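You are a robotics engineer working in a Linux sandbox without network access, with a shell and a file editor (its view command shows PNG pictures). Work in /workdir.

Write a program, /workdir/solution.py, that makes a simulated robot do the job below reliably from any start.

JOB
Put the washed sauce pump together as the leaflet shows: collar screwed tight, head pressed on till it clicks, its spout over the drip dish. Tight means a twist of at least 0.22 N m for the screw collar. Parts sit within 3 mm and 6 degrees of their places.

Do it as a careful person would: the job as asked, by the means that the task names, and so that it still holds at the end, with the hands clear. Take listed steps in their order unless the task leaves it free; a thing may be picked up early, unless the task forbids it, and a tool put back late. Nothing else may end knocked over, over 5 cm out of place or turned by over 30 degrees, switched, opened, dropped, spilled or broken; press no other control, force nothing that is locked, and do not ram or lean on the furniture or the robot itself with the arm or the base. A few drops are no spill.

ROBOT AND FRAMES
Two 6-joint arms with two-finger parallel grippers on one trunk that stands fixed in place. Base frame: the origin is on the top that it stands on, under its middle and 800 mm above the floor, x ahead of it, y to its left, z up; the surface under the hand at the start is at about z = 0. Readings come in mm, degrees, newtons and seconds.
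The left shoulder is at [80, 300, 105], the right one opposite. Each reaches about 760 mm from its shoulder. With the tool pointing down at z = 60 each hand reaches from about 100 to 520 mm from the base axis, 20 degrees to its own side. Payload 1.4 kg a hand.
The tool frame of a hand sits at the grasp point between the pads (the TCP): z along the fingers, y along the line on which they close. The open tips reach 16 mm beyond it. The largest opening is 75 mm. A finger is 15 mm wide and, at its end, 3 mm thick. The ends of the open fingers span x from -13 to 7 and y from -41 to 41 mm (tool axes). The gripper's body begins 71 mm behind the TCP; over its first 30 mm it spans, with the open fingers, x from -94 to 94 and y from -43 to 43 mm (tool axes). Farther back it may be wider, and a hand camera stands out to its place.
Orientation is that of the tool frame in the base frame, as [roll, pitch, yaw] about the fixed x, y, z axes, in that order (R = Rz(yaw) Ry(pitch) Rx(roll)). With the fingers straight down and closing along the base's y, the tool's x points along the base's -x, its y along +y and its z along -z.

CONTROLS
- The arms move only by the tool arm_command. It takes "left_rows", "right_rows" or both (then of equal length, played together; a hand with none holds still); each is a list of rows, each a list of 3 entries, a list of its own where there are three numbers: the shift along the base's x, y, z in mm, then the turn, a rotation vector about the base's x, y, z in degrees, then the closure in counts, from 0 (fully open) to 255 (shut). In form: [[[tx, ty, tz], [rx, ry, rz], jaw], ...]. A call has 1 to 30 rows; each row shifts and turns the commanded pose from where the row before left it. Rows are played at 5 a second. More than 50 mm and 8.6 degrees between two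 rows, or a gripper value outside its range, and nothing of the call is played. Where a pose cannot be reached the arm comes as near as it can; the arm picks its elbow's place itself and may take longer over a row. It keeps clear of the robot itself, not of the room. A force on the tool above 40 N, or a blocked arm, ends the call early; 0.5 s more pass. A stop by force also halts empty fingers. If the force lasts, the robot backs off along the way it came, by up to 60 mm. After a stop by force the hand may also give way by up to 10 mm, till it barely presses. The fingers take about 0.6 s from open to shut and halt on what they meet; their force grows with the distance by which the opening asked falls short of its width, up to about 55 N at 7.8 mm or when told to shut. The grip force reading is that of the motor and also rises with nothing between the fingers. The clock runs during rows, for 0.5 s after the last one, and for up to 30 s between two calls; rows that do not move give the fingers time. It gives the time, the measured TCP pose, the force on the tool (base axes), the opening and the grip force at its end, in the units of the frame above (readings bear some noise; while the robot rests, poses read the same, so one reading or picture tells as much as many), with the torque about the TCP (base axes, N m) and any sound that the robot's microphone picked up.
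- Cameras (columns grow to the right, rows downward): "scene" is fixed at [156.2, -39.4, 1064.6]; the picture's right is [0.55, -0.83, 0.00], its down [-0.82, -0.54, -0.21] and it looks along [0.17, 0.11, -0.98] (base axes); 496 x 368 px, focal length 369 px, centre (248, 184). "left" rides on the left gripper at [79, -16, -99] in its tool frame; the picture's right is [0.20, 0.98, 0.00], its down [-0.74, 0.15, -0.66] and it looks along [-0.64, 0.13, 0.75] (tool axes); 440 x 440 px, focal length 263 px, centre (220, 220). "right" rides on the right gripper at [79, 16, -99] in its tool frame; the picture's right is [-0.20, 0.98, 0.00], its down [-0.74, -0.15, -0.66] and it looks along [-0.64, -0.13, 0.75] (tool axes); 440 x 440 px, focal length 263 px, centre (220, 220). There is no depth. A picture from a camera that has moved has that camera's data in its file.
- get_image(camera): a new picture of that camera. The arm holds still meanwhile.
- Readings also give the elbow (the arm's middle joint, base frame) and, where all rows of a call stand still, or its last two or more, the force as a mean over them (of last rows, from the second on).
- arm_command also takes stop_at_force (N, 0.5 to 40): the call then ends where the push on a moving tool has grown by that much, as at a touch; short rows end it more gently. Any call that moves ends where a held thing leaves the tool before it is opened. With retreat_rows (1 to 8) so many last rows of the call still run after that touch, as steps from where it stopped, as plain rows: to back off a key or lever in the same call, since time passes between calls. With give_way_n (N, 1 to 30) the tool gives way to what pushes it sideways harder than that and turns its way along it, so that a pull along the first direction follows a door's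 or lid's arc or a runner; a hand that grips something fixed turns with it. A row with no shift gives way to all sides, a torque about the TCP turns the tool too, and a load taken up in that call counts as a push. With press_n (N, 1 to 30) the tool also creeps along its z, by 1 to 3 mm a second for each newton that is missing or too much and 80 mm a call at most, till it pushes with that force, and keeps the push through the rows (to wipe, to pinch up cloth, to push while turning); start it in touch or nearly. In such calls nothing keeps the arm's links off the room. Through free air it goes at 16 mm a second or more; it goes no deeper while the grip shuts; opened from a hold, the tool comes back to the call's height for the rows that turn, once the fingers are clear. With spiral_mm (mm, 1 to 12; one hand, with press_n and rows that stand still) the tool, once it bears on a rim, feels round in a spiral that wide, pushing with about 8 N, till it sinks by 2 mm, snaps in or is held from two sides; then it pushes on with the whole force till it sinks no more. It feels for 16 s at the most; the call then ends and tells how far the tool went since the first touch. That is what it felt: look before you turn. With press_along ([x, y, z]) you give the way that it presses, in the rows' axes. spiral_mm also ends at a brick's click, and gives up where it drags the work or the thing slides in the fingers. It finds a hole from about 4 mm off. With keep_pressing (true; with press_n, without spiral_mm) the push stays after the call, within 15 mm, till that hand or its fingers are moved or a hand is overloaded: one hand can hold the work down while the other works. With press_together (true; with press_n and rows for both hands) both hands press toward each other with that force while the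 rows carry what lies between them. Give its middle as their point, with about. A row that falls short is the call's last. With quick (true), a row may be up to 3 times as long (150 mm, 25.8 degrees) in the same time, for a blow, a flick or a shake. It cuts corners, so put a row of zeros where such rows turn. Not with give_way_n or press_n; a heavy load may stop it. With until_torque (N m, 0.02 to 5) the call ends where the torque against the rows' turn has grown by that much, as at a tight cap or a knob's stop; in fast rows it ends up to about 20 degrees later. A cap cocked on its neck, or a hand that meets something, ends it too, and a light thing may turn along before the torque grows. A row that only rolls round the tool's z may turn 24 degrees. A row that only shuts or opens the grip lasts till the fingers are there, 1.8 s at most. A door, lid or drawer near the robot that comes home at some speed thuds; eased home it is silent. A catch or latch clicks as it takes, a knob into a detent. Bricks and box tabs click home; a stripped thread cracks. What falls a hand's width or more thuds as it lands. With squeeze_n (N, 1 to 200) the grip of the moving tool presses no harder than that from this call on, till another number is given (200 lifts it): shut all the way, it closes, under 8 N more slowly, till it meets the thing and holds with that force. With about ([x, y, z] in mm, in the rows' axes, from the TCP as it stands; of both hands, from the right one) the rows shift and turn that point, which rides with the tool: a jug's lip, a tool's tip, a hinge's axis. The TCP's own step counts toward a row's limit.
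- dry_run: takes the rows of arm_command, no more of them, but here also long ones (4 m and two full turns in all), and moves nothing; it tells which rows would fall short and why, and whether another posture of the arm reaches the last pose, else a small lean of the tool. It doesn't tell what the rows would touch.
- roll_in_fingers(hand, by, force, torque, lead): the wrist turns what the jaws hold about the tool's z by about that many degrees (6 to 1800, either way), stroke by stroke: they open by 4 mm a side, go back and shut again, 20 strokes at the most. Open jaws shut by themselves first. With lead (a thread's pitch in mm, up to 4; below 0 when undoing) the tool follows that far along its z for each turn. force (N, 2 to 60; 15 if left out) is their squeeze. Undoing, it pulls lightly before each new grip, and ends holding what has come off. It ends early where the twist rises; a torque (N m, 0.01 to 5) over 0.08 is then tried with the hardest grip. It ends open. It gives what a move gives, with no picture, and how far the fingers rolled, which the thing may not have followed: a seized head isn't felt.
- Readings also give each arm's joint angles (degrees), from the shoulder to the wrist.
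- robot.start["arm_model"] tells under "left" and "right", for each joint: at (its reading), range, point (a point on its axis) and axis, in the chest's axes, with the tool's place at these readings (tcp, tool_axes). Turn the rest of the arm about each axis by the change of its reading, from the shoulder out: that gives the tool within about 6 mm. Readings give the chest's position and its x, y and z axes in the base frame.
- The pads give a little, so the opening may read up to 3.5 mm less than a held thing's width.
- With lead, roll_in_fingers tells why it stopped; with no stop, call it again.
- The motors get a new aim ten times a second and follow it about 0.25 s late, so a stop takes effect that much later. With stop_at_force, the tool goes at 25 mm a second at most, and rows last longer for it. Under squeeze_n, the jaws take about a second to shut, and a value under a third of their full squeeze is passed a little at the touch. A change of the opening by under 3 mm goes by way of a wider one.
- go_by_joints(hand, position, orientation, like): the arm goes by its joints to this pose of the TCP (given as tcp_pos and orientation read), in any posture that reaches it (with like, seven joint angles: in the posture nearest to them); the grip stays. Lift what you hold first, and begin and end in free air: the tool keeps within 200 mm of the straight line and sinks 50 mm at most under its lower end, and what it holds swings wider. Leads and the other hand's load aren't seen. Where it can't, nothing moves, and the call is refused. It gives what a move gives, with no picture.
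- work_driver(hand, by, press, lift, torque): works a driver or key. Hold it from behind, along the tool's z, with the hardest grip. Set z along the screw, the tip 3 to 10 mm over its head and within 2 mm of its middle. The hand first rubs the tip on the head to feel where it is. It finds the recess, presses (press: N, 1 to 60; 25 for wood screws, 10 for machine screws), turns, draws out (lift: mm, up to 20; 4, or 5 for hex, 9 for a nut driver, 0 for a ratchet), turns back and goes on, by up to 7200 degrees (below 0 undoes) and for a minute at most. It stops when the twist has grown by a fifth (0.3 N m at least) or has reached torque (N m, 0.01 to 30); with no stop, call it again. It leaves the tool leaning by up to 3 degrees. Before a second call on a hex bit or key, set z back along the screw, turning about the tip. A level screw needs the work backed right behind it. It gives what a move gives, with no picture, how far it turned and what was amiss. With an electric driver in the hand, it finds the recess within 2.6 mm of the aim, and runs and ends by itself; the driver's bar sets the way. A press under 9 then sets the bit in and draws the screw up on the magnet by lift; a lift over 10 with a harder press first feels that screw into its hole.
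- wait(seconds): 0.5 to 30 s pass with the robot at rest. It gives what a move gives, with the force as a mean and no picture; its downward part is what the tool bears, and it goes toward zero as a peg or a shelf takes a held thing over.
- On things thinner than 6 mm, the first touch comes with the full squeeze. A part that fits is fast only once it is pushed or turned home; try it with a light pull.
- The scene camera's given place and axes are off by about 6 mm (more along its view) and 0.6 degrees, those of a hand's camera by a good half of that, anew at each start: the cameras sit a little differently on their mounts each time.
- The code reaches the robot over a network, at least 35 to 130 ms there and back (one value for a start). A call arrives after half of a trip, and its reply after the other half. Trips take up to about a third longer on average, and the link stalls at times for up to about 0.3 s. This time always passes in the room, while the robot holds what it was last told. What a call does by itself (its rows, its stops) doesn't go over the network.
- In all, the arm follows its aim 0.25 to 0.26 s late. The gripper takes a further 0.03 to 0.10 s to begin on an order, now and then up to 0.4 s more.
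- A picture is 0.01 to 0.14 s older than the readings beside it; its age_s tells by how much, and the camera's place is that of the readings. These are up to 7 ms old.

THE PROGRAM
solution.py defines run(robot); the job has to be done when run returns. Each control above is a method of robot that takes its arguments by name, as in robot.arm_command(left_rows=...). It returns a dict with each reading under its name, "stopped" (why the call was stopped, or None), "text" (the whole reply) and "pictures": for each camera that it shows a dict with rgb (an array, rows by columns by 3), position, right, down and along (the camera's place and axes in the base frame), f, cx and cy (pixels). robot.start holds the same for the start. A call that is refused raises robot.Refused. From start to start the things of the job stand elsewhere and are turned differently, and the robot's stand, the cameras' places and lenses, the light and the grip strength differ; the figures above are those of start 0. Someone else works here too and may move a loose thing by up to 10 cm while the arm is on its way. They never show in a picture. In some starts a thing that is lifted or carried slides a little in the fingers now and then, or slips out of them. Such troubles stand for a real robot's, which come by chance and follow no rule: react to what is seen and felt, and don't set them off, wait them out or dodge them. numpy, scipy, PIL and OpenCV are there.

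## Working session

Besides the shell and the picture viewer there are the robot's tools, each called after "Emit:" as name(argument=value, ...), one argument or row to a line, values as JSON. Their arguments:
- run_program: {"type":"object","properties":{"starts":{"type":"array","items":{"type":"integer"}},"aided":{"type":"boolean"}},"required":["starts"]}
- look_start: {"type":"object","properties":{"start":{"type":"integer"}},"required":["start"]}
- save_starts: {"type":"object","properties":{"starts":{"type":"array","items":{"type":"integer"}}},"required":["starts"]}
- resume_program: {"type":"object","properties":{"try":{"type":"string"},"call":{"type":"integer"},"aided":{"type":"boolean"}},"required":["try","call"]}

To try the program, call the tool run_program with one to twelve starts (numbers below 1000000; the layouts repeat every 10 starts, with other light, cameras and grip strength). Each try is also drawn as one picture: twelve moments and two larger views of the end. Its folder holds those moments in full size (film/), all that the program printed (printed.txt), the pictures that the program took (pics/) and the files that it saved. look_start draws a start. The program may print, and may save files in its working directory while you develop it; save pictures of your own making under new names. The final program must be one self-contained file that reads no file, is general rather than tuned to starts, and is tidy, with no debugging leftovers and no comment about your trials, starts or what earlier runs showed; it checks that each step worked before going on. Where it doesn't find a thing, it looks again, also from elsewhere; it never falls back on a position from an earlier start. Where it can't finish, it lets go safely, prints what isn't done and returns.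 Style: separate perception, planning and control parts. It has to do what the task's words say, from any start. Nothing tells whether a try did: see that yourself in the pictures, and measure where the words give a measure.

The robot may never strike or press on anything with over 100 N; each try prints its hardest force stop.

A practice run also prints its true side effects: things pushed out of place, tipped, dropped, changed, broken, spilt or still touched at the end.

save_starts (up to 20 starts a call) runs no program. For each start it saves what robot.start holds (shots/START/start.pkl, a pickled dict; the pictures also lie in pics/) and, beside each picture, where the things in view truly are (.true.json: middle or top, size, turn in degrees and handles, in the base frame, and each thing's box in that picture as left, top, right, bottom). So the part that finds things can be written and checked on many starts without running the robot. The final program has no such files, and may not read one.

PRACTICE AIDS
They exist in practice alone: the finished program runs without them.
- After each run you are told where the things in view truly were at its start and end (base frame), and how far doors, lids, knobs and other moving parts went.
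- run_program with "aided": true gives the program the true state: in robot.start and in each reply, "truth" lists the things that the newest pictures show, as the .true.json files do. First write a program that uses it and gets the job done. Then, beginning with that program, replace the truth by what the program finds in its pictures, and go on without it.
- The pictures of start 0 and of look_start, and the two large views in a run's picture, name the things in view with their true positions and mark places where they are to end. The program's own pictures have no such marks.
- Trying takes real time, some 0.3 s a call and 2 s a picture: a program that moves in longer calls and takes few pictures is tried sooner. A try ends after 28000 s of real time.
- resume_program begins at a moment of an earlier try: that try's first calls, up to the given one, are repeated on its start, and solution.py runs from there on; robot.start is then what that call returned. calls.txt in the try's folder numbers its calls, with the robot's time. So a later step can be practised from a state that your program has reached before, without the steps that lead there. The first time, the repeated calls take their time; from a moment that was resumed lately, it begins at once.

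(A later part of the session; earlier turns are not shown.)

```bash
cd /workdir && wc -l dev/src/*.py && diff -r dev/src dev/src_022 | wc -l
```

```text
   206 dev/src/10_base.py
   272 dev/src/20_shapes.py
   215 dev/src/30_picture.py
   246 dev/src/40_belief.py
   301 dev/src/50_find.py
   547 dev/src/60_plan.py
   176 dev/src/70_control.py
   573 dev/src/80_job.py
  2536 total
112
```

```bash
cd /workdir && cat dev/src/80_job.py
```

```text
# =====================================================================================
# The job
# =====================================================================================

class GiveUp(Trouble):
    """Trying again would not help."""


class Lost(Trouble):
    """A thing is not where it was thought to be."""

    def __init__(self, name, dropped=False):
        super().__init__(f"the {name} is not where it was")
        self.name, self.dropped = name, dropped


@dataclass
class Hold:
    """A part in a hand, on its way to a seat in the frame of `base` (None: the table), or a little `aside` of that."""
    belief: Belief
    name: str
    hand: str
    grip: Grip
    last_seen: np.ndarray
    base: str = None
    seat: Pose = None
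    aside: tuple = (0, 0, 0)
    over_stem: bool = False
    mishaps: int = 0

    def seat_pose(self):
        """The seat's place, with the axes of the base; for a part that goes over the stem, right below its top."""
        seat = self.belief.pose(self.base) @ Pose(self.seat.p)
        if self.over_stem:
            x, y, z = seat.local(self.belief.pose("piston")(STEM_TOP * UP))
            seat = seat @ Pose((x, y, z - HEAD_DEPTH if self.name == "head" else 0))
        return seat @ Pose(self.aside)

    def tool_at(self, height):
        """The tool pose that has the part so far above its seat."""
        return self.seat_pose() @ Pose(height * UP, self.seat.R) @ self.belief.value[self.name].inv()

    def offset(self):
        return self.seat_pose().inv() @ self.belief.pose(self.name) @ Pose(R=self.seat.R.T)

    def gripped(self):
        return self.belief.gaps[self.hand] > self.grip.width / 2

    def slide(self, size):
        """How the part may have slid between the pads."""
        return size ** 2 * spread((3, 0.3, 3), (1, 6, 1)), self.grip.point


def nudge(name, shift, rise, tilt, turn):
    """How a thing may have been upset: by mm across and up, by degrees of tilt and turn."""
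    return {name: (spread((shift, shift, rise), (tilt, tilt, turn)), SHAPES[name].middle)}


STAND_NUDGE = nudge("stand", 4, 0.7, 0.7, 3)
HEAD_SWIVEL = {"head": (spread(1.5, (1.5, 1.5, 20)), 10 * UP)}
SUNK_PARTS = ("ball", "spring")
PECKS = np.vstack([np.zeros((3, 3)), 2.2 * spin(2, rad([0, 180, 90, 270]))[:, :, 0],
                   3.6 * spin(2, rad([45, 225, 135, 315]))[:, :, 0]])
COLLAR_TWIST, COLLAR_TWIST_READ = 0.44, 0.33


class Job:
    def __init__(self, robot):
        self.robot, self.hold, self.grasps_tried, self.found_unmoved = robot, None, [], None
        scene = robot.start["pictures"]["scene"]
        axes = Rotation.from_matrix(np.c_[scene["right"], scene["down"], scene["along"]]).as_matrix()
        self.belief = Belief({hand: read_joints(robot.start, hand) for hand in HANDS}, Pose(scene["position"], axes))
        self.arms = Arms(robot, self.belief)

    # ---------------------------------------------------------------------- looking

    def look(self, camera, upsets=None):
        return self.belief.look(self.arms.shoot(camera).picture(), upsets)

    def free_hands(self):
        return [hand for hand in HANDS if self.hold is None or hand != self.hold.hand]

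    def tour(self, views, floor):
        """Takes a picture from each (hand, readings) that can be got to, one arm after the other."""
        shots = []
        for hand in HANDS:
            postures = [q for viewer, q in views if viewer == hand]
            while postures:
                postures.sort(key=lambda q: -norm((q - self.belief.joints[hand]) * JOINT_EFFORT))
                goal = postures.pop()
                with suppress(NoWay, Stopped):
                    self.arms.park(other_hand(hand), floor)
                    self.arms.travel(hand, goal, FULL_OPENING, floor)
                    shots.append(self.arms.shoot(hand))
        return shots

    def begin(self):
        """Measures the hand cameras against the fingers and gets the arms out of the scene camera's view."""
        for hand in HANDS:
            picture = self.robot.start["pictures"][hand]
            self.belief.see_fingers(Picture(hand, picture, picture["rgb"]))
        for hand in HANDS:
            self.arms.rise(hand)

    def survey(self):
        """Finds the board, the arms' errors, the stand and the parts."""
        belief, shots = self.belief, [self.arms.shoot("scene")]
        if not find_board(belief, shots[0]):
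            raise Trouble("the drying board does not show")
        rim = belief.pose("board")(BOARD_PLATE.outline(UP)[0][::3])
        overviews = {hand: plan_survey(belief, [hand], rim, 3, SURVEY_Z, (260, 420), 0) for hand in HANDS}
        for view in overviews["left"]:
            for shot in self.tour([view], SURVEY_Z):
                belief.see_board_roughly(shot.board_picture())
                shots.append(shot)
        closer = plan_survey(belief, HANDS, work_area(belief, 20, front=-140), 12, SURVEY_Z, (170, 320), 0)
        survey = Survey(belief, shots + self.tour(overviews["right"] + closer, SURVEY_Z))
        survey.calibrate()
        for name in survey.find(SOUGHT, work_area(belief, TILE, front=-140)):
            self.search(name)

    def search(self, name, dropped=False):
        """Looks for a thing on the table: near where it last was, if that is known, and then everywhere.

        Till it is found, the arms keep clear of its last place.
        """
        belief, floor = self.belief, SURVEY_Z
        last = belief.pose(name).p if name in belief.value else None
        if name == "stand":
            floor = max([floor] + [belief.pose(thing)(SHAPES[thing].cloud)[:, 2].max() for thing in belief.things()])
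        for seed, (around, count) in enumerate(((last, 6), (None, 12), (None, 16)), 1):
            views = plan_survey(belief, self.free_hands(), work_area(belief, 20, around), count, floor,
                                (170, floor + 170), seed)
            survey = Survey(belief, self.tour(views, floor) + [self.arms.shoot("scene")])
            if not survey.find([name], work_area(belief, TILE, around), dropped):
                self.found_unmoved = name if last is not None and norm(belief.pose(name).p - last) < 8 else None
                return
        raise GiveUp(f"the {name} cannot be found")

    def inspect(self, name, upset, steepness, views=1):
        """Looks at a thing from several sides, till so many views show it near its place. Tells whether any does."""
        belief, shown = self.belief, 0
        target = belief.pose(name)(SHAPES[name].middle)
        for turn, hand in zip(rad([200, 110, 270, 160]), 4 * self.free_hands()[::-1]):
            side = unit(spin(2, turn)[:, 0] + steepness * UP)
            with suppress(NoWay, Stopped):
                self.arms.park(other_hand(hand))
                view = plan_view(belief, hand, name, target, lambda away: 4 * away @ side)
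                self.arms.travel(hand, view, FULL_OPENING)
                shown += bool(self.look(hand, {**STAND_NUDGE, **upset})[name])
            if shown == views:
                break
        return shown > 0

    def watch(self, hold, *cameras):
        """Measures the held part anew, with all else in view. Tells whether the stand may still be where it was."""
        if not hold.gripped():
            raise Trouble(f"the {hold.name} has slipped out")
        self.belief.loosen(hold.name, spread((0.3, 0.1, 0.3), (0.2, 0.5, 0.2)), hold.grip.point)
        if hold.over_stem:
            self.belief.loosen("piston", spread((0.3, 0.3, 0.1), (1.2, 1.2, 0)), 20 * UP)
        hold.last_seen, verdicts = self.belief.pose(hold.name).p, []
        for camera in cameras:
            picture = self.arms.shoot(camera).picture()
            seen = self.belief.look(picture, {**STAND_NUDGE, hold.name: hold.slide(1)})
            if seen[hold.name] is False and camera == hold.hand:
                self.belief.follow(picture, hold.name, hold.slide(3))
                self.belief.see(picture, hold.name)
            if hold.over_stem and not seen["piston"]:
                self.belief.see_stem(picture)
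            verdicts += [seen[name] for name in ("stand", "lid") if self.belief.root(name) == "stand"]
        return any(verdicts) or False not in verdicts

    # ---------------------------------------------------------------------- picking

    def take(self, name, grasp):
        """Closes a hand on a part, after looking at it twice on the way."""
        belief, arms, hand, grip = self.belief, self.arms, grasp.hand, grasp.grip
        if self.hold is None:
            arms.park(other_hand(hand))
        stand_off = STAND_OFF + sunk(belief.pose(name)(grip.point))
        arms.travel(hand, belief.readings_for(hand, backed(belief.pose(name) @ grasp.tool, stand_off)), grip.opening)
        belief.loosen(name, spread((0.7, 0.7, 0.3), 0.3), SHAPES[name].middle)
        self.confirm(name, hand)
        arms.steer(hand, backed(belief.pose(name) @ grasp.tool, 22))
        self.confirm(name, hand)
        tool = belief.pose(name) @ grasp.tool
        arms.creep(hand, tool.moved(-UP), 5)
        for limit in (9, 7, 6):
            miss = tool.p - belief.pose(hand).p
            if miss @ tool.axis > limit:
                arms.relax(hand)
                raise Lost(name)
            if norm(miss) < 1.6 or limit == 6:
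                break
            arms.correct(hand, tool)
        arms.jaws(hand, grip.width + 6, grip.width, grip.width - 6, 0, 0)
        if not grip.width - 6 < belief.gaps[hand] < grip.width + 3:
            raise Lost(name)
        self.hold = Hold(belief, name, hand, grip, belief.pose(name).p)
        belief.clasp(name, hand, grip.point, grip.squares)

    def confirm(self, name, hand):
        """Measures a loose part from the hand that is about to take it. Raises Lost if it has gone."""
        belief, picture = self.belief, self.arms.shoot(hand).picture()
        if not belief.look(picture, nudge(name, 4, 0.5, 0.5, 4))[name] and name != self.found_unmoved and \
                shows(View(picture, belief, name), name, belief.pose(name)) is False:
            raise Lost(name)
        if name == "collar" and self.hold is None and wrong_way_up(belief, picture):
            belief.put(name, belief.pose(name) @ Pose(COLLAR_TOP * UP, spin(0, np.pi)), spread(1, 1))
            raise Trouble("the collar lies the other way up")

    def lift(self, hold, least):
        """Raises the part, and out of its seat if it is in there."""
        part, pose, axis = PARTS[hold.name], self.belief.pose(hold.name), UP
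        seat = self.belief.pose(part.base) @ Pose(part.seat)
        least += sunk(pose(hold.grip.point))
        if norm(seat.local(pose.p)[:2]) < 15:
            lowest = seat.local(pose(SHAPES[hold.name].cloud))[:, 2].min()
            least, axis = max(least, part.entry + CLEAR - lowest), seat.axis
        self.arms.creep(hold.hand, self.arms.told(hold.hand).moved(least * axis), 8)

    def pass_over(self, hold):
        """Gives an overturned part to the other hand, which takes it the right way up."""
        belief, arms = self.belief, self.arms
        held = Grasp(hand=hold.hand, grip=hold.grip, tool=belief.value[hold.name].inv())
        place, grasp = plan_meeting(belief, hold.name, held)
        arms.park(grasp.hand)
        arms.travel(hold.hand, belief.readings_for(hold.hand, place @ held.tool))
        self.watch(hold, hold.hand)
        try:
            self.take(hold.name, grasp)
        finally:
            arms.let_go(other_hand(self.hold.hand))
            arms.park(other_hand(self.hold.hand))
        self.watch(self.hold, grasp.hand)

    # ---------------------------------------------------------------------- placing

    def bring(self, hold, base, seat, entry, drop, symmetry):
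        """Carries the part to above its seat, turned the way that suits the arm best."""
        belief, hand = self.belief, hold.hand
        seats = seat @ Pose(np.zeros((symmetry, 3)), spin(2, HEADINGS[::ROUND // symmetry]))
        tools = belief.pose(base) @ seats @ belief.value[hold.name].inv()
        merits = place_merits(Room(belief, hand, [hold.name], parked=True), hold.grip, tools,
                              belief.pose(base).axis, entry, drop) - 30 * tools.R[:, 2, 1] ** 2
        if not np.isfinite(merits.max()):
            raise NoWay(f"the {hold.name} cannot be put in place as it is held")
        hold.base, hold.seat, hold.aside = base, seats[merits.argmax()], (0, 0, 0)
        hold.over_stem = bool(base) and PARTS[hold.name].over_stem
        self.arms.park(other_hand(hand))
        self.arms.travel(hand, belief.readings_for(hand, hold.tool_at(entry + CLEAR)))

    def post_observer(self, hold, entry, drop):
        """Sets the other hand's camera to look at the seat from the side. Gives the cameras that can see it."""
        belief, hand, other = self.belief, hold.hand, other_hand(hold.hand)
        target = hold.seat_pose()(max(entry, drop) * UP + (0, 0, 5))
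        own = unit((belief.pose(hand + " camera").p - target)[:2])
        tools = [hold.tool_at(entry + CLEAR), hold.tool_at(drop), backed(hold.tool_at(drop), BACK_OFF)]
        busy = [arm_balls(hand, inverse(hand, tool)[0], FULL_OPENING) for tool in tools]
        steepness = 0.25 if hold.name == "head" else 0.45

        def prefer(away):
            return -2.5 * np.abs(unit(away[:, :2]) @ own) - 3 * np.abs(away[:, 2] - steepness)

        with suppress(NoWay):
            self.arms.travel(other, plan_view(belief, other, hold.name, target, prefer, busy), FULL_OPENING)
            return hand, other
        return hand, "scene"

    def align(self, hold, height, cameras):
        """Holds the part right above its seat."""
        self.arms.steer(hold.hand, hold.tool_at(height))
        self.watch(hold, *cameras)
        for share in (1 / 2, 1 / 3, 1 / 3, 1 / 3):
            self.arms.steer(hold.hand, hold.tool_at(height), share)
            if share < 0.5 and hold.offset().p[2] > height + 4.5:
                raise Trouble(f"the {hold.name} is held up above its place")
            if share < 0.5 and norm(hold.offset().p[:2]) < 1.2:
                return

    def sink(self, hold, height, enough, step=2.5):
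        """Lowers the part toward `height`; tells whether it got down to `enough`."""
        self.arms.creep(hold.hand, hold.tool_at(height), step)
        for _ in range(2):
            if hold.offset().p[2] > enough:
                self.arms.correct(hold.hand, hold.tool_at(max(height, hold.offset().p[2] - 2.5)))
        return hold.offset().p[2] <= enough

    def enter(self, hold, entry, drop, cameras):
        """Gets the part past the rim that it meets at `entry`: where the pictures put the opening, else beside that."""
        for hold.aside in PECKS:
            self.align(hold, entry + HOVER, cameras)
            if self.sink(hold, max(entry - 8, drop - 2), entry - 4):
                return
            self.belief.loosen("stand", spread(0.4, 0.2))
            self.arms.creep(hold.hand, hold.tool_at(entry + HOVER), 5)
            if not self.watch(hold, *cameras):
                raise Lost("stand")
        raise Trouble(f"the {hold.name} does not go in")

    def release(self, hold):
        self.belief.attach(hold.name, hold.base)
        self.hold = None
        self.arms.let_go(hold.hand)

    def insert(self, hold):
        belief, name, part = self.belief, hold.name, PARTS[hold.name]
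        self.bring(hold, part.base, Pose(part.seat), part.entry, part.drop, part.symmetry)
        belief.loosen("stand", spread(0.3, 0.15))
        cameras = self.post_observer(hold, part.entry, part.drop)
        if not self.watch(hold, *cameras):
            raise Lost("stand")
        if part.drop > part.entry:
            self.align(hold, part.drop + HOVER, cameras)
        else:
            self.enter(hold, part.entry, part.drop, cameras)
        if name == "head":
            self.press_head(hold, cameras)
            self.straighten(hold, cameras)
        else:
            hold.over_stem, hold.aside = False, (0, 0, 0)
            self.sink(hold, part.drop or -5, part.drop + 2.5, 4 if part.drop else 3)
            self.watch(hold, *cameras)
        self.release(hold)
        self.expect_seated(hold)
        if name not in SUNK_PARTS:
            seen = [self.look(camera, {**STAND_NUDGE, **nudge(name, 2, 7, 3, 3)})[name] for camera in cameras]
            if False in seen and not any(seen):
                raise Lost(name)

    def expect_seated(self, hold):
        """Updates the belief for a part that has left the fingers at or above its seat."""
        belief, name = self.belief, hold.name
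        belief.loosen("stand", spread(0.5, 0.3))
        if name == "collar":
            belief.put("piston", Pose(PARTS["piston"].seat), spread((0.5, 0.5, 1.5), (1.2, 1.2, 0)), "barrel")
        if hold.offset().p[2] > 8:
            belief.put(name, hold.seat, spread((0.5, 0.5, 3), (1, 1, 1)), hold.base)
        tilt = 3 if name == "piston" else 1
        belief.loosen(name, spread((0.7, 0.7, 1.5), (tilt, tilt, 1)), (0, 0, 6))
        if name in SUNK_PARTS:
            belief.drop(name)

    def seated(self, name):
        """Whether a part is in its place, as last seen. The ball and the spring are there when they have sunk in."""
        if name not in self.belief.value:
            return True
        shift, tilt, turn = seat_error(self.belief, name)
        if name == "head":
            return self.hold is None and norm(shift[:2]) < 8 and ("snap" in self.arms.sounds or shift[2] < 2)
        lowest = -11 if name == "collar" else -3.5
        return self.hold is None and norm(shift[:2]) < 3.5 and lowest < shift[2] < 3.5 and \
            max(tilt, abs(turn)) < rad(9 if name == "piston" else 4.5)

    def set_down(self, hold, spot):
        self.bring(hold, None, spot, 6, 0, ROUND if PARTS[hold.name].symmetry == ROUND else 1)
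        self.align(hold, HOVER + 3, [hold.hand])
        self.sink(hold, -2, 1)
        self.release(hold)
        self.belief.loosen(hold.name, spread((1.5, 1.5, 1), (2, 2, 3)), SHAPES[hold.name].middle)
        self.look(hold.hand)

    def fit(self, name):
        """Gets one part onto its seat, by way of a stopover if need be."""
        for _ in range(4):
            if self.seated(name):
                if name in self.belief.value:
                    self.belief.attach(name, PARTS[name].base)
                self.grasps_tried = []
                return
            spot = None
            if self.hold is None:
                grasp, spot = plan_transfer(self.belief, name, self.grasps_tried)
                self.grasps_tried.append(grasp)
                self.take(name, grasp)
                self.lift(self.hold, LIFT)
                self.watch(self.hold, grasp.hand)
            if self.hold.grip not in PARTS[name].grips:
                self.pass_over(self.hold)
            if spot is None:
                self.insert(self.hold)
            else:
                self.set_down(self.hold, spot)
                self.grasps_tried.pop()
        raise Trouble(f"the {name} does not sit right")

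    # ---------------------------------------------------------------------- collar and head

    def screw_collar(self):
        """Turns the collar down stroke by stroke till it withstands the twist."""
        belief, arms, grip = self.belief, self.arms, PARTS["collar"].grips[0]
        self.fit("collar")
        hand, lean, first, last = plan_strokes(belief, grip)

        def tool(heading, sunk=0.0):
            axis = belief.pose("lid") @ Pose((0, 0, belief.value["collar"].p[2] - sunk))
            R = tool_axes(heading, lean)
            return axis @ Pose(grip.height * UP - R @ (grip.pad_x, 0, grip.bite), R)

        def arc(a, b, sunk=0.0):
            return np.array([belief.readings_for(hand, tool(a + t * (b - a), sunk))
                             for t in eased(abs(b - a) / rad(7.5))])

        def heading():
            local = belief.pose("lid").R.T @ belief.pose(hand).R[:, 1]
            return last + wrap(np.arctan2(-local[0], local[1]) - last)

        arms.park(other_hand(hand))
        arms.travel(hand, belief.readings_for(hand, backed(tool(first), BACK_OFF)), FULL_OPENING)
        self.look(hand, STAND_NUDGE)
        arms.steer(hand, tool(first))
        for _ in range(int(rad(2000) / (first - last))):
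            arms.jaws(hand, grip.width + 6, 0, 0)
            if abs(belief.gaps[hand] - grip.width + 2) > 4:
                raise Lost("collar")
            arms.play(hand, belief.readings_for(hand, tool(first, 6))[None])
            resists = arms.turn(hand, arc(first, last, 6), 0.3)
            belief.loosen("stand", spread(0.5, (0.2, 0.2, 1)))
            belief.loosen("collar", spread((0.3, 0.3, 1), (0.5, 0.5, 0)))
            self.look(hand, nudge("stand", 6, 0.5, 0.5, 15))
            if resists and belief.value["collar"].p[2] > COLLAR_TIGHT_Z + 4:
                arms.turn(hand, arc(heading(), first, 3), 0.5)
            elif resists and self.tighten(hand, heading):
                arms.let_go(hand)
                belief.loosen("stand", spread(1, (1.2, 1.2, 2)))
                self.look(hand, STAND_NUDGE)
                return
            arms.jaws(hand, grip.width, FULL_OPENING, FULL_OPENING)
            arms.settle(hand, arc(heading(), first))
        raise Trouble("the collar does not screw down")

    def tighten(self, hand, heading):
        """Twists the collar harder than it must be. Tells whether it withstands that, as measured."""
        axis, middle, tight = self.belief.pose("lid").axis, self.belief.pose("collar")(12 * UP), False
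        for _ in range(8):
            before = heading()
            self.arms.bear(hand, middle, -2 * axis, -COLLAR_TWIST * axis)
            tight = before - heading() < rad(1) and -self.arms.exerted(hand, middle)[1] @ axis > COLLAR_TWIST_READ
            if tight:
                break
        self.arms.relax(hand)
        return tight

    def press_head(self, hold, cameras):
        """Presses harder and harder along the stem till the head clicks."""
        arms, axis = self.arms, hold.seat_pose().axis
        arms.sounds = ""
        with suppress(Stopped):
            for force in (5, 10, 14, 17, 20, 23, 26):
                if "snap" not in arms.sounds:
                    arms.bear(hold.hand, self.belief.pose("head")(15 * UP), -force * axis)
        arms.relax(hold.hand)
        self.watch(hold, *cameras)
        if "snap" not in arms.sounds and hold.offset().p[2] > HEAD_CATCH / 3:
            raise Trouble("the head does not click")

    def straighten(self, hold, cameras):
        """Swings the head that has clicked on till the piston stands upright and the spout is over the dish."""
        hold.base, hold.seat = PARTS["head"].base, Pose(PARTS["head"].seat)
        hold.over_stem, hold.aside = False, (0, 0, 0)
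        for _ in range(3):
            move = plan_straightening(self.belief)
            if norm(log(move.R)) < rad(1.7):
                return
            self.arms.creep(hold.hand, move @ self.belief.pose(hold.hand))
            self.watch(hold, *cameras)

    def aim_spout(self):
        """Looks at the head with the hands clear, and sets it right if it leans or is turned from the dish."""
        belief = self.belief
        self.fit("head")
        for good_enough in rad([2.8, 3.2, 3.8, 4.5]):
            belief.loosen("head", spread(0.5, (1, 1, 2)), 10 * UP)
            if not self.inspect("head", HEAD_SWIVEL, 1.0, 2):
                raise Lost("head")
            if norm(log(plan_straightening(belief).R)) < good_enough:
                return
            self.take("head", plan_transfer(belief, "head", self.grasps_tried)[0])
            hold = self.hold
            self.straighten(hold, [hold.hand])
            self.release(hold)
            self.expect_seated(hold)
            self.look(hold.hand, HEAD_SWIVEL)
        raise Trouble("the spout does not stay over the dish")

    # ---------------------------------------------------------------------- the whole

    def recover(self, trouble):
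        """Gets back to a state from which the step can be tried anew."""
        belief, hold = self.belief, self.hold
        if hold is not None and not hold.gripped():
            trouble = self.note_slip(hold)
        elif hold is not None and hold.name == "head" and "snap" in self.arms.sounds and hold.base:
            self.release(hold)
        elif hold is not None:
            hold.mishaps += 1
            with suppress(NoWay):
                self.lift(hold, 10)
            if isinstance(trouble, NoWay) or hold.mishaps > 1:
                self.set_down(hold, plan_rest(belief, hold.name, hold.hand, hold.grip))
        elif "board" in belief.value:
            with suppress(NoWay):
                self.arms.let_go(self.arms.last_moved)
        if isinstance(trouble, Lost) and trouble.name in belief.value and belief.root(trouble.name) not in HANDS:
            upset = nudge(trouble.name, 6, 6, 6, 10)
            if belief.root(trouble.name) != "stand" or not self.inspect(trouble.name, upset, 0.7):
                self.search(trouble.name, trouble.dropped)

    def note_slip(self, hold):
        """A part has left the fingers: it is on its seat if it fell right above that, else somewhere below."""
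        belief, self.hold = self.belief, None
        if hold.base is not None and norm(hold.offset().p[:2]) < 6:
            belief.attach(hold.name, hold.base)
            self.expect_seated(hold)
        else:
            x, y, _ = below = (hold.last_seen + belief.pose(hold.name).p) / 2
            belief.put(hold.name, standing(x, y, resting_height(belief.pose("board"), below, 1)), spread(1, 1))
        self.arms.jaws(hold.hand, hold.grip.width)
        with suppress(NoWay):
            self.arms.let_go(hold.hand)
        return Lost(hold.name, dropped=True)

    def persist(self, step, *arguments):
        """Does a step, and recovers and tries anew after each mishap."""
        trouble = None
        for _ in range(7):
            try:
                if trouble is not None:
                    self.recover(trouble)
                return step(*arguments)
            except GiveUp:
                raise
            except Trouble as mishap:
                trouble = mishap
        raise trouble

    def finish(self):
        """Puts down whatever is still held and gets the hands clear."""
        hold = self.hold
        with suppress(Trouble):
            if hold is not None and hold.gripped():
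                self.lift(hold, 10)
                self.set_down(hold, plan_rest(self.belief, hold.name, hold.hand, hold.grip))
        for hand in (self.arms.last_moved, other_hand(self.arms.last_moved)):
            with suppress(Trouble):
                if self.arms.opening[hand] == 0:
                    self.arms.let_go(hand)
            with suppress(Trouble):
                self.arms.park(hand)

    def run(self):
        steps = [("find the parts", self.survey)]
        for name in PARTS:
            steps.append((f"fit the {name}", self.fit, name))
            if name == "collar":
                steps.append(("screw the collar tight", self.screw_collar))
        steps.append(("turn the spout over the dish", self.aim_spout))
        try:
            self.begin()
            while steps:
                self.persist(*steps[0][1:])
                steps.pop(0)
        except Trouble as trouble:
            print(f"Stopped: {trouble}. Not done: {', '.join(step[0] for step in steps)}.")
        if "board" in self.belief.value:
            self.finish()


def run(robot):
    Job(robot).run()
```

```bash
cd /workdir && cat dev/src/40_belief.py && diff -r dev/src_022 dev/src; cat dev/build.sh dev/fakeall.sh
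```

```text
# =====================================================================================
# Perception: one Kalman filter for the arms' errors, the cameras and the things
# =====================================================================================

OFFSET, SAG, WANDER, BASE, TIP = (slice(6 * i, 6 * i + 6) for i in range(5))
WANDER_SIZE = rad([0.15, 0.12, 0.12, 0.15, 0.15, 0.15])
ARM_USUAL = np.r_[np.zeros(6), rad([0, 0.05, 0.08, 0.22, 0.75, 0]), np.zeros(9), rad([0, -0.7, 0]), 0, 0, -1, 0, 0, 0]
ARM_DOUBT = np.r_[rad([1.3, 1.1, 1.2, 2.5, 2.0, 3.0]), rad([0.01, 0.05, 0.1, 0.25, 0.4, 0.3]), WANDER_SIZE,
                  [2.0] * 3, rad([0.25, 0.35, 0.2]), [0.7] * 3, rad([0.2] * 3)]


class Belief:
    """A tree of frames with their joint uncertainty. A hand's frame is its true tool pose."""

    def __init__(self, joints, scene_camera):
        self.joints, self.gaps = dict(joints), dict.fromkeys(HANDS, FULL_OPENING)
        self.value, self.slot, self.parent, self.P = {}, {}, {}, np.zeros((0, 0))
        for hand in HANDS:
            self.put(hand, ARM_USUAL.copy(), np.diag(ARM_DOUBT ** 2))
            self.put(hand + " camera", MOUNT[hand], spread(2.7, 0.3), hand)
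        self.put("scene camera", scene_camera, spread((6, 6, 10), 0.65))

    def put(self, name, value, covariance, parent=None):
        """Sets a frame anew, relative to its parent."""
        if name not in self.slot:
            self.slot[name] = slice(len(self.P), len(self.P) + len(covariance))
            self.P = np.pad(self.P, (0, len(covariance)))
        slot = self.slot[name]
        self.P[slot], self.P[:, slot] = 0, 0
        self.P[slot, slot] = covariance
        self.value[name], self.parent[name] = value, parent

    def drop(self, name):
        self.value.pop(name, None)

    def things(self):
        return [name for name in SHAPES if name in self.value and self.root(name) in self.value]

    def root(self, name):
        """The hand that carries a frame, else the thing that it rests on in the end."""
        return name if self.parent[name] is None else self.root(self.parent[name])

    def tool(self, hand, q):
        """The true tool pose at these readings, and how it depends on the arm's errors."""
        errors = self.value[hand]
        load = gravity_torques(*chain(hand, q))
        points, axes, tool = chain(hand, q + errors[OFFSET] + errors[SAG] * load + errors[WANDER])
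        by_joint = np.vstack([np.cross(axes, tool.p - points).T, axes.T])
        J = np.hstack([by_joint, by_joint * load, by_joint, carry_twist(tool.p - ARM_BASE[hand]),
                       np.kron(np.eye(2), tool.R)])
        return tool.nudged(J[:, BASE] @ errors[BASE] + J[:, TIP] @ errors[TIP]), J

    def frame(self, name):
        """A frame's pose, and its twist for a change of the state."""
        if name is None:
            return Pose(), np.zeros((6, len(self.P)))
        above, J = self.frame(self.parent[name])
        if name in HANDS:
            pose, J[:, self.slot[name]] = self.tool(name, self.joints[name])
            return pose, J
        pose = above @ self.value[name]
        J = carry_twist(pose.p - above.p) @ J
        J[:, self.slot[name]] += np.kron(np.eye(2), above.R)
        return pose, J

    def pose(self, name):
        return self.frame(name)[0]

    def relative(self, name, other):
        """Both poses, and the twist of the first against the second for a change of the state."""
        (pose, J), (base, J_base) = self.frame(name), self.frame(other)
        return pose, base, J - carry_twist(pose.p - base.p) @ J_base

    def doubt(self, name, other, point=(0, 0, 0)):
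        """The covariance of a point of one frame against another frame."""
        pose, _, J = self.relative(name, other)
        J = carry_twist(pose.R @ point) @ J
        return J @ self.P @ J.T

    def readings_for(self, hand, tool):
        """The joint readings at which the tool truly has this pose."""
        q = inverse(hand, tool)[0]
        for _ in range(4):
            q = inverse(hand, forward(hand, q).nudged(tool.twist_from(self.tool(hand, q)[0])))[0]
        return q

    def learn(self, J, information, pull):
        PJ = self.P @ J.T
        gain = PJ @ np.linalg.inv(np.eye(len(J)) + information @ J @ PJ)
        change = gain @ pull
        self.P -= gain @ information @ PJ.T
        self.P = (self.P + self.P.T) / 2
        for name, value in self.value.items():
            step = change[self.slot[name]]
            self.value[name] = value.nudged(step) if isinstance(value, Pose) else value + step

    def measure(self, J, errors, deviations):
        weights = 1 / np.asarray(deviations, float) ** 2
        self.learn(np.atleast_2d(J), np.diag(weights), weights * errors)

    def loosen(self, name, covariance, point=(0, 0, 0)):
        """Allows for a thing having moved about one of its points."""
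        A = carry_twist(-self.value[name].R @ point)
        self.P[self.slot[name], self.slot[name]] += A @ covariance @ A.T

    def attach(self, name, parent):
        """From now on the frame moves with that parent."""
        pose, above, J = self.relative(name, parent)
        F = np.eye(len(self.P))
        F[self.slot[name]] = np.kron(np.eye(2), above.R.T) @ J
        self.P = F @ self.P @ F.T
        self.value[name], self.parent[name] = above.inv() @ pose, parent

    def clasp(self, name, hand, point, squared):
        """The pads have centred a point of the thing between them, and laid the `squared` axes of it parallel."""
        self.attach(name, hand)
        self.loosen(name, spread((0.6, 3, 0.4), (3, 1, 3) if squared else 1), point)
        held, J = self.value[name], np.zeros((6, len(self.P)))
        J[:, self.slot[name]] = carry_twist(held.R @ point)
        self.measure(J[1], -held(point)[1], [0.35])
        for axis in squared:
            direction = self.value[name].R[:, axis]
            self.measure(np.cross(direction, (0, 1, 0)) @ J[3:], -direction[1], [rad(0.7)])

    def wander_slots(self, hand):
        return np.arange(len(self.P))[self.slot[hand]][WANDER]

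    def arm_moved(self, hand, q):
        """New readings: the part of the joints' error that wanders fades with the way gone."""
        way = np.abs(q - self.joints[hand])
        kept = np.exp(-way.max() / rad(60) - np.minimum(way / rad(6), 0.25))
        slots = self.wander_slots(hand)
        self.value[hand][WANDER] *= kept
        self.P[slots] *= kept[:, None]
        self.P[:, slots] *= kept
        self.P[slots, slots] += (1 - kept ** 2) * WANDER_SIZE ** 2
        self.joints[hand] = q

    def read(self, joints, gaps):
        for hand in HANDS:
            self.arm_moved(hand, joints[hand])
        self.gaps = dict(gaps)

    def blockers(self, camera, but=None):
        """All that can hide something from a camera, each with a margin for its doubt."""
        found = [(SHAPES[name], self.pose(name), -0.4) for name in self.things() if name != but]
        found.append((RISER, Pose(self.pose("board").p), -4.0))
        for hand in HANDS:
            margin = 1.0 if hand == camera else 3.0 if self.parent.get(but) == hand else 5.0
            found.append((gripper_shape(round(self.gaps[hand])), self.pose(hand), margin))
            if hand != camera:
                found += [(LINK_SHAPE, pose, 0.0) for pose in link_poses(hand, self.joints[hand])]
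        return found

    def see_fingers(self, picture):
        hand = picture.camera
        tool, camera, J = self.relative(hand, hand + " camera")
        held = [(SHAPES[name], self.pose(name), 1.5) for name in self.things() if self.root(name) == hand]
        outline = Outline(picture, camera, finger_outline(self.gaps[hand]), tool, held)
        if len(outline) > 20:
            match = fit_outlines([outline], J @ self.P @ J.T)
            if match.support > 0.6:
                self.learn(J, match.information / 2, match.pull / 2)

    def see_board_roughly(self, picture):
        """Updates loosely from a picture of the board's blue alone. Gives the number of edge points that fit."""
        pose, camera, J = self.relative("board", picture.camera + " camera")
        outline = Outline(picture, camera, BOARD_PLATE, pose, self.blockers(picture.camera, "board"))
        if len(outline) < 40:
            return 0
        match = fit_outlines([outline], J @ self.P @ J.T, 1.5)
        if match.support < 0.3 or match.pinned < 6:
            return 0
        self.learn(J, match.information / 20, match.pull / 20)
        return match.support * match.count

    def matches(self, picture, names, *doubts):
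        """How the things, moved as one with the first, fit the picture under each of the state's covariances.

        Gives nothing if too little of them is in view.
        """
        pose, camera, J = self.relative(names[0], picture.camera + " camera")
        shown = [name for name in names if picture.inside(camera.local(self.pose(name)(SHAPES[name].middle)), -150)]
        outlines = [Outline(picture, camera, SHAPES[name], self.pose(name), self.blockers(picture.camera, name), pose.p)
                    for name in shown]
        if sum(map(len, outlines)) < 12:
            return []
        choices = [[outline for outline in outlines if len(outline)]]
        if names[0] in CLOSE_UPS and norm(pose.p - camera.p) < 200:
            blockers = self.blockers(picture.camera, names[0])
            choices = [[Outline(picture, camera, shape, pose, blockers)] for shape in CLOSE_UPS[names[0]]]
        return [max((fit_outlines(outlines, J @ P @ J.T) for outlines in choices), key=lambda match: match.support)
                for P in doubts]

    def follow(self, picture, name, upset):
        """Takes it that a thing has been upset, with all that rests on it, if the picture clearly speaks for that.

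        Where the stand seems to have moved, the camera's arm may as well be further off than thought.
        """
        upset_belief = copy.deepcopy(self)
        upset_belief.loosen(name, *upset)
        if name == "stand" and picture.camera in HANDS:
            slots = self.wander_slots(picture.camera)
            upset_belief.P[slots, slots] += (2.5 * WANDER_SIZE) ** 2
        names = [name] + [thing for thing in self.things() if thing != name and self.root(thing) == name]
        with suppress(ValueError):
            match, rival = self.matches(picture, names, self.P, upset_belief.P)
            if rival.surpasses(max(match.support + 0.1, 0.6)) and rival.pinned > 2.5:
                self.P = upset_belief.P
                self.learn(self.relative(name, picture.camera + " camera")[2], rival.information / 4, rival.pull / 4)

    def see(self, picture, name):
        """Updates from how a thing lies in the picture, near where it is thought to be.

        Gives the match, False if the thing is not there, and None if too little of it is in view to tell.
        """
        for match in self.matches(picture, [name], self.P):
            if not match.surpasses(0.5):
                return False
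            if match.pinned > 2.5:
                self.learn(self.relative(name, picture.camera + " camera")[2], match.information, match.pull)
                return match
        return None

    def see_stem(self, picture):
        """Updates from the two sides of the seated piston's stem, faint as they are."""
        for match in self.matches(picture, ["piston"], self.P):
            if match.surpasses(0.38):
                self.learn(self.relative("piston", picture.camera + " camera")[2], match.information, match.pull)

    def look(self, picture, upsets=None):
        """Updates from a picture, the big things first. `upsets` tells how some of them may have been moved."""
        for name, upset in (upsets or {}).items():
            self.follow(picture, name, upset)
        return {name: self.see(picture, name) for name in sorted(self.things(), key=lambda name: -SHAPES[name].extent)}


LINK_SHAPE = Shape().drum(48, -30, 280)


def link_poses(hand, q):
    """Frames along the upper arm and the forearm."""
    points = chain(hand, q)[0]
    return [Pose(a, swing(UP, unit(b - a))) for a, b in ((points[1], points[2]), (points[2], points[4]))]
diff -r dev/src_022/20_shapes.py dev/src/20_shapes.py
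168c168
< BARREL_LENGTH, FLANGE, STEM_TOP, HEAD_MOUTH = 88.0, 3.0, 74.5, 4.6
---
> BARREL_LENGTH, FLANGE, STEM_TOP, HEAD_MOUTH = 88.0, 3.0, 74.5, 4.8
170c170
< SPOUT = np.vstack([np.linspace((0, -22, 21), (0, -67, 21), 10), np.linspace((0, -71, 17), (0, -82, 5), 4)])
---
> SPOUT = np.vstack([np.linspace((0, -22, 21), (0, -68, 20), 10), np.linspace((0, -72, 17), (0, -83, 5), 4)])
229,231c229,231
<     "head": Shape().bulge((13.8, 16.9), (18.2, 21.5), (19.5, 27.9), (18.6, 30), (11, 32.3), (3, 33))
<     .column(13.8, HEAD_MOUTH, 16.9).ring(13.8, HEAD_MOUTH)
<     .pipe((0, -17, 21), (0, -64.6, 21), 4.85).pipe((0, -70.1, 18.3), (0, -81.9, 5.4), 4.85),
---
>     "head": Shape().bulge((13.4, 16.7), (17.9, 21.6), (19.5, 28.5), (17.9, 30.1), (11.6, 32.4), (3, 33))
>     .column(13.4, HEAD_MOUTH, 16.7).ring(13.4, HEAD_MOUTH)
>     .pipe((0, -17, 21), (0, -66.4, 19.7), 4.7).pipe((0, -72.5, 16.8), (0, -83.4, 4.9), 4.7),
diff -r dev/src_022/40_belief.py dev/src/40_belief.py
151c151,152
<             found.append((gripper_shape(round(self.gaps[hand])), self.pose(hand), 1.0 if hand == camera else 5.0))
---
>             margin = 1.0 if hand == camera else 3.0 if self.parent.get(but) == hand else 5.0
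>             found.append((gripper_shape(round(self.gaps[hand])), self.pose(hand), margin))
diff -r dev/src_022/60_plan.py dev/src/60_plan.py
217c217
<                  "head": tuple(Grip(9.7, 44, bite, 13 - bite, (1,), frame=Pose(21 * UP, spin(0, np.pi / 2)))
---
>                  "head": tuple(Grip(9.7, 44, bite, 13 - bite, (1,), frame=Pose(20.3 * UP, spin(0, np.pi / 2)))
231a232,244
> 
> 
> def plan_straightening(belief):
>     """The swing about the piston's foot that has the spout face the dish and sets the piston upright.
> 
>     It goes only so far that the head, which may have clicked on aslant, stays about level.
>     """
>     lid, head = belief.pose("lid"), belief.pose("head")
>     foot = lid(np.add(PARTS["barrel"].seat, PARTS["piston"].seat))
>     upright = swing(unit(head.p - foot), lid.axis)
>     slant = log(swing(lid.axis, upright @ head.axis))
>     levelling = exp(-max(norm(slant) - rad(3), 0) * unit(slant))
>     return Pose(foot, exp(-seat_error(belief, "head")[2] * lid.axis) @ levelling @ upright) @ Pose(-foot)
diff -r dev/src_022/80_job.py dev/src/80_job.py
142,144c142,144
<     def inspect(self, name, upset, steepness):
<         """Whether a thing shows about where it is thought to be, from any of several sides."""
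<         belief = self.belief
---
>     def inspect(self, name, upset, steepness, views=1):
>         """Looks at a thing from several sides, till so many views show it near its place. Tells whether any does."""
>         belief, shown = self.belief, 0
146c146
<         for turn, hand in zip(rad([180, 270, 90, 0]), 4 * self.free_hands()[::-1]):
---
>         for turn, hand in zip(rad([200, 110, 270, 160]), 4 * self.free_hands()[::-1]):
152,154c152,155
<                 if self.look(hand, {**STAND_NUDGE, **upset})[name]:
<                     return True
<         return False
---
>                 shown += bool(self.look(hand, {**STAND_NUDGE, **upset})[name])
>             if shown == views:
>                 break
>         return shown > 0
261a263
>         steepness = 0.25 if hold.name == "head" else 0.45
264c266
<             return -2.5 * np.abs(unit(away[:, :2]) @ own) - 3 * np.abs(away[:, 2] - 0.45)
---
>             return -2.5 * np.abs(unit(away[:, :2]) @ own) - 3 * np.abs(away[:, 2] - steepness)
319a322
>             self.straighten(hold, cameras)
424a428,429
>                 belief.loosen("stand", spread(1, (1.2, 1.2, 2)))
>                 self.look(hand, STAND_NUDGE)
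454a460,470
>     def straighten(self, hold, cameras):
>         """Swings the head that has clicked on till the piston stands upright and the spout is over the dish."""
>         hold.base, hold.seat = PARTS["head"].base, Pose(PARTS["head"].seat)
>         hold.over_stem, hold.aside = False, (0, 0, 0)
>         for _ in range(3):
>             move = plan_straightening(self.belief)
>             if norm(log(move.R)) < rad(1.7):
>                 return
>             self.arms.creep(hold.hand, move @ self.belief.pose(hold.hand))
>             self.watch(hold, *cameras)
> 
456,457c472,473
<         """Looks at the head with the hands clear, and turns it on its stem till the spout is over the dish."""
<         belief, part = self.belief, PARTS["head"]
---
>         """Looks at the head with the hands clear, and sets it right if it leans or is turned from the dish."""
>         belief = self.belief
459,461c475,477
<         for _ in range(4):
<             belief.loosen("head", spread(0.5, (0.5, 0.5, 2)), 10 * UP)
<             if not self.inspect("head", HEAD_SWIVEL, 1.5):
---
>         for good_enough in rad([2.8, 3.2, 3.8, 4.5]):
>             belief.loosen("head", spread(0.5, (1, 1, 2)), 10 * UP)
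>             if not self.inspect("head", HEAD_SWIVEL, 1.0, 2):
463c479
<             if abs(seat_error(belief, "head")[2]) < rad(3):
---
>             if norm(log(plan_straightening(belief).R)) < good_enough:
467,470c483
<             hold.base, hold.seat = part.base, Pose(belief.pose(part.base).local(belief.pose("head").p))
<             for _ in range(2):
<                 self.arms.creep(hold.hand, hold.tool_at(0))
<                 self.watch(hold, hold.hand)
---
>             self.straighten(hold, [hold.hand])
cd /workdir/dev
if [ "$1" = final ]; then cat src/[0-9]*.py > ../solution.py
else (cat src/[0-9]*.py util.py; echo "AIDED_INIT=${1:-0}"; cat wrap.py $2) > ../solution.py; fi
cd /workdir/dev; sh build.sh 0
for s in 0 2 4 6 8; do python3 fake.py $s; done > /tmp/a0 2>&1 & for s in 1 3 5 7 9; do python3 fake.py $s; done > /tmp/a1 2>&1; wait; cat /tmp/a0 /tmp/a1 | tr '\n' '|'; echo
for s in 0 1 2 3 4 5 6 7 8 9; do echo $s $(grep -h "plan_transfer \[\|fit \|!!\|post_observer \[.*scene" /tmp/fake$s/trace.txt | cut -c9- | sed 's/-> plan_transfer//; s/,None//; s/[0-9.]*s$//; s/,(.*\]/ SPOT]/; s/fit //;s/left/L/;s/right/R/;s/ w[0-9]* b[0-9]*//; s/-> post_ob.*/NOOBS/;s/ lean/ /' | uniq); done
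```

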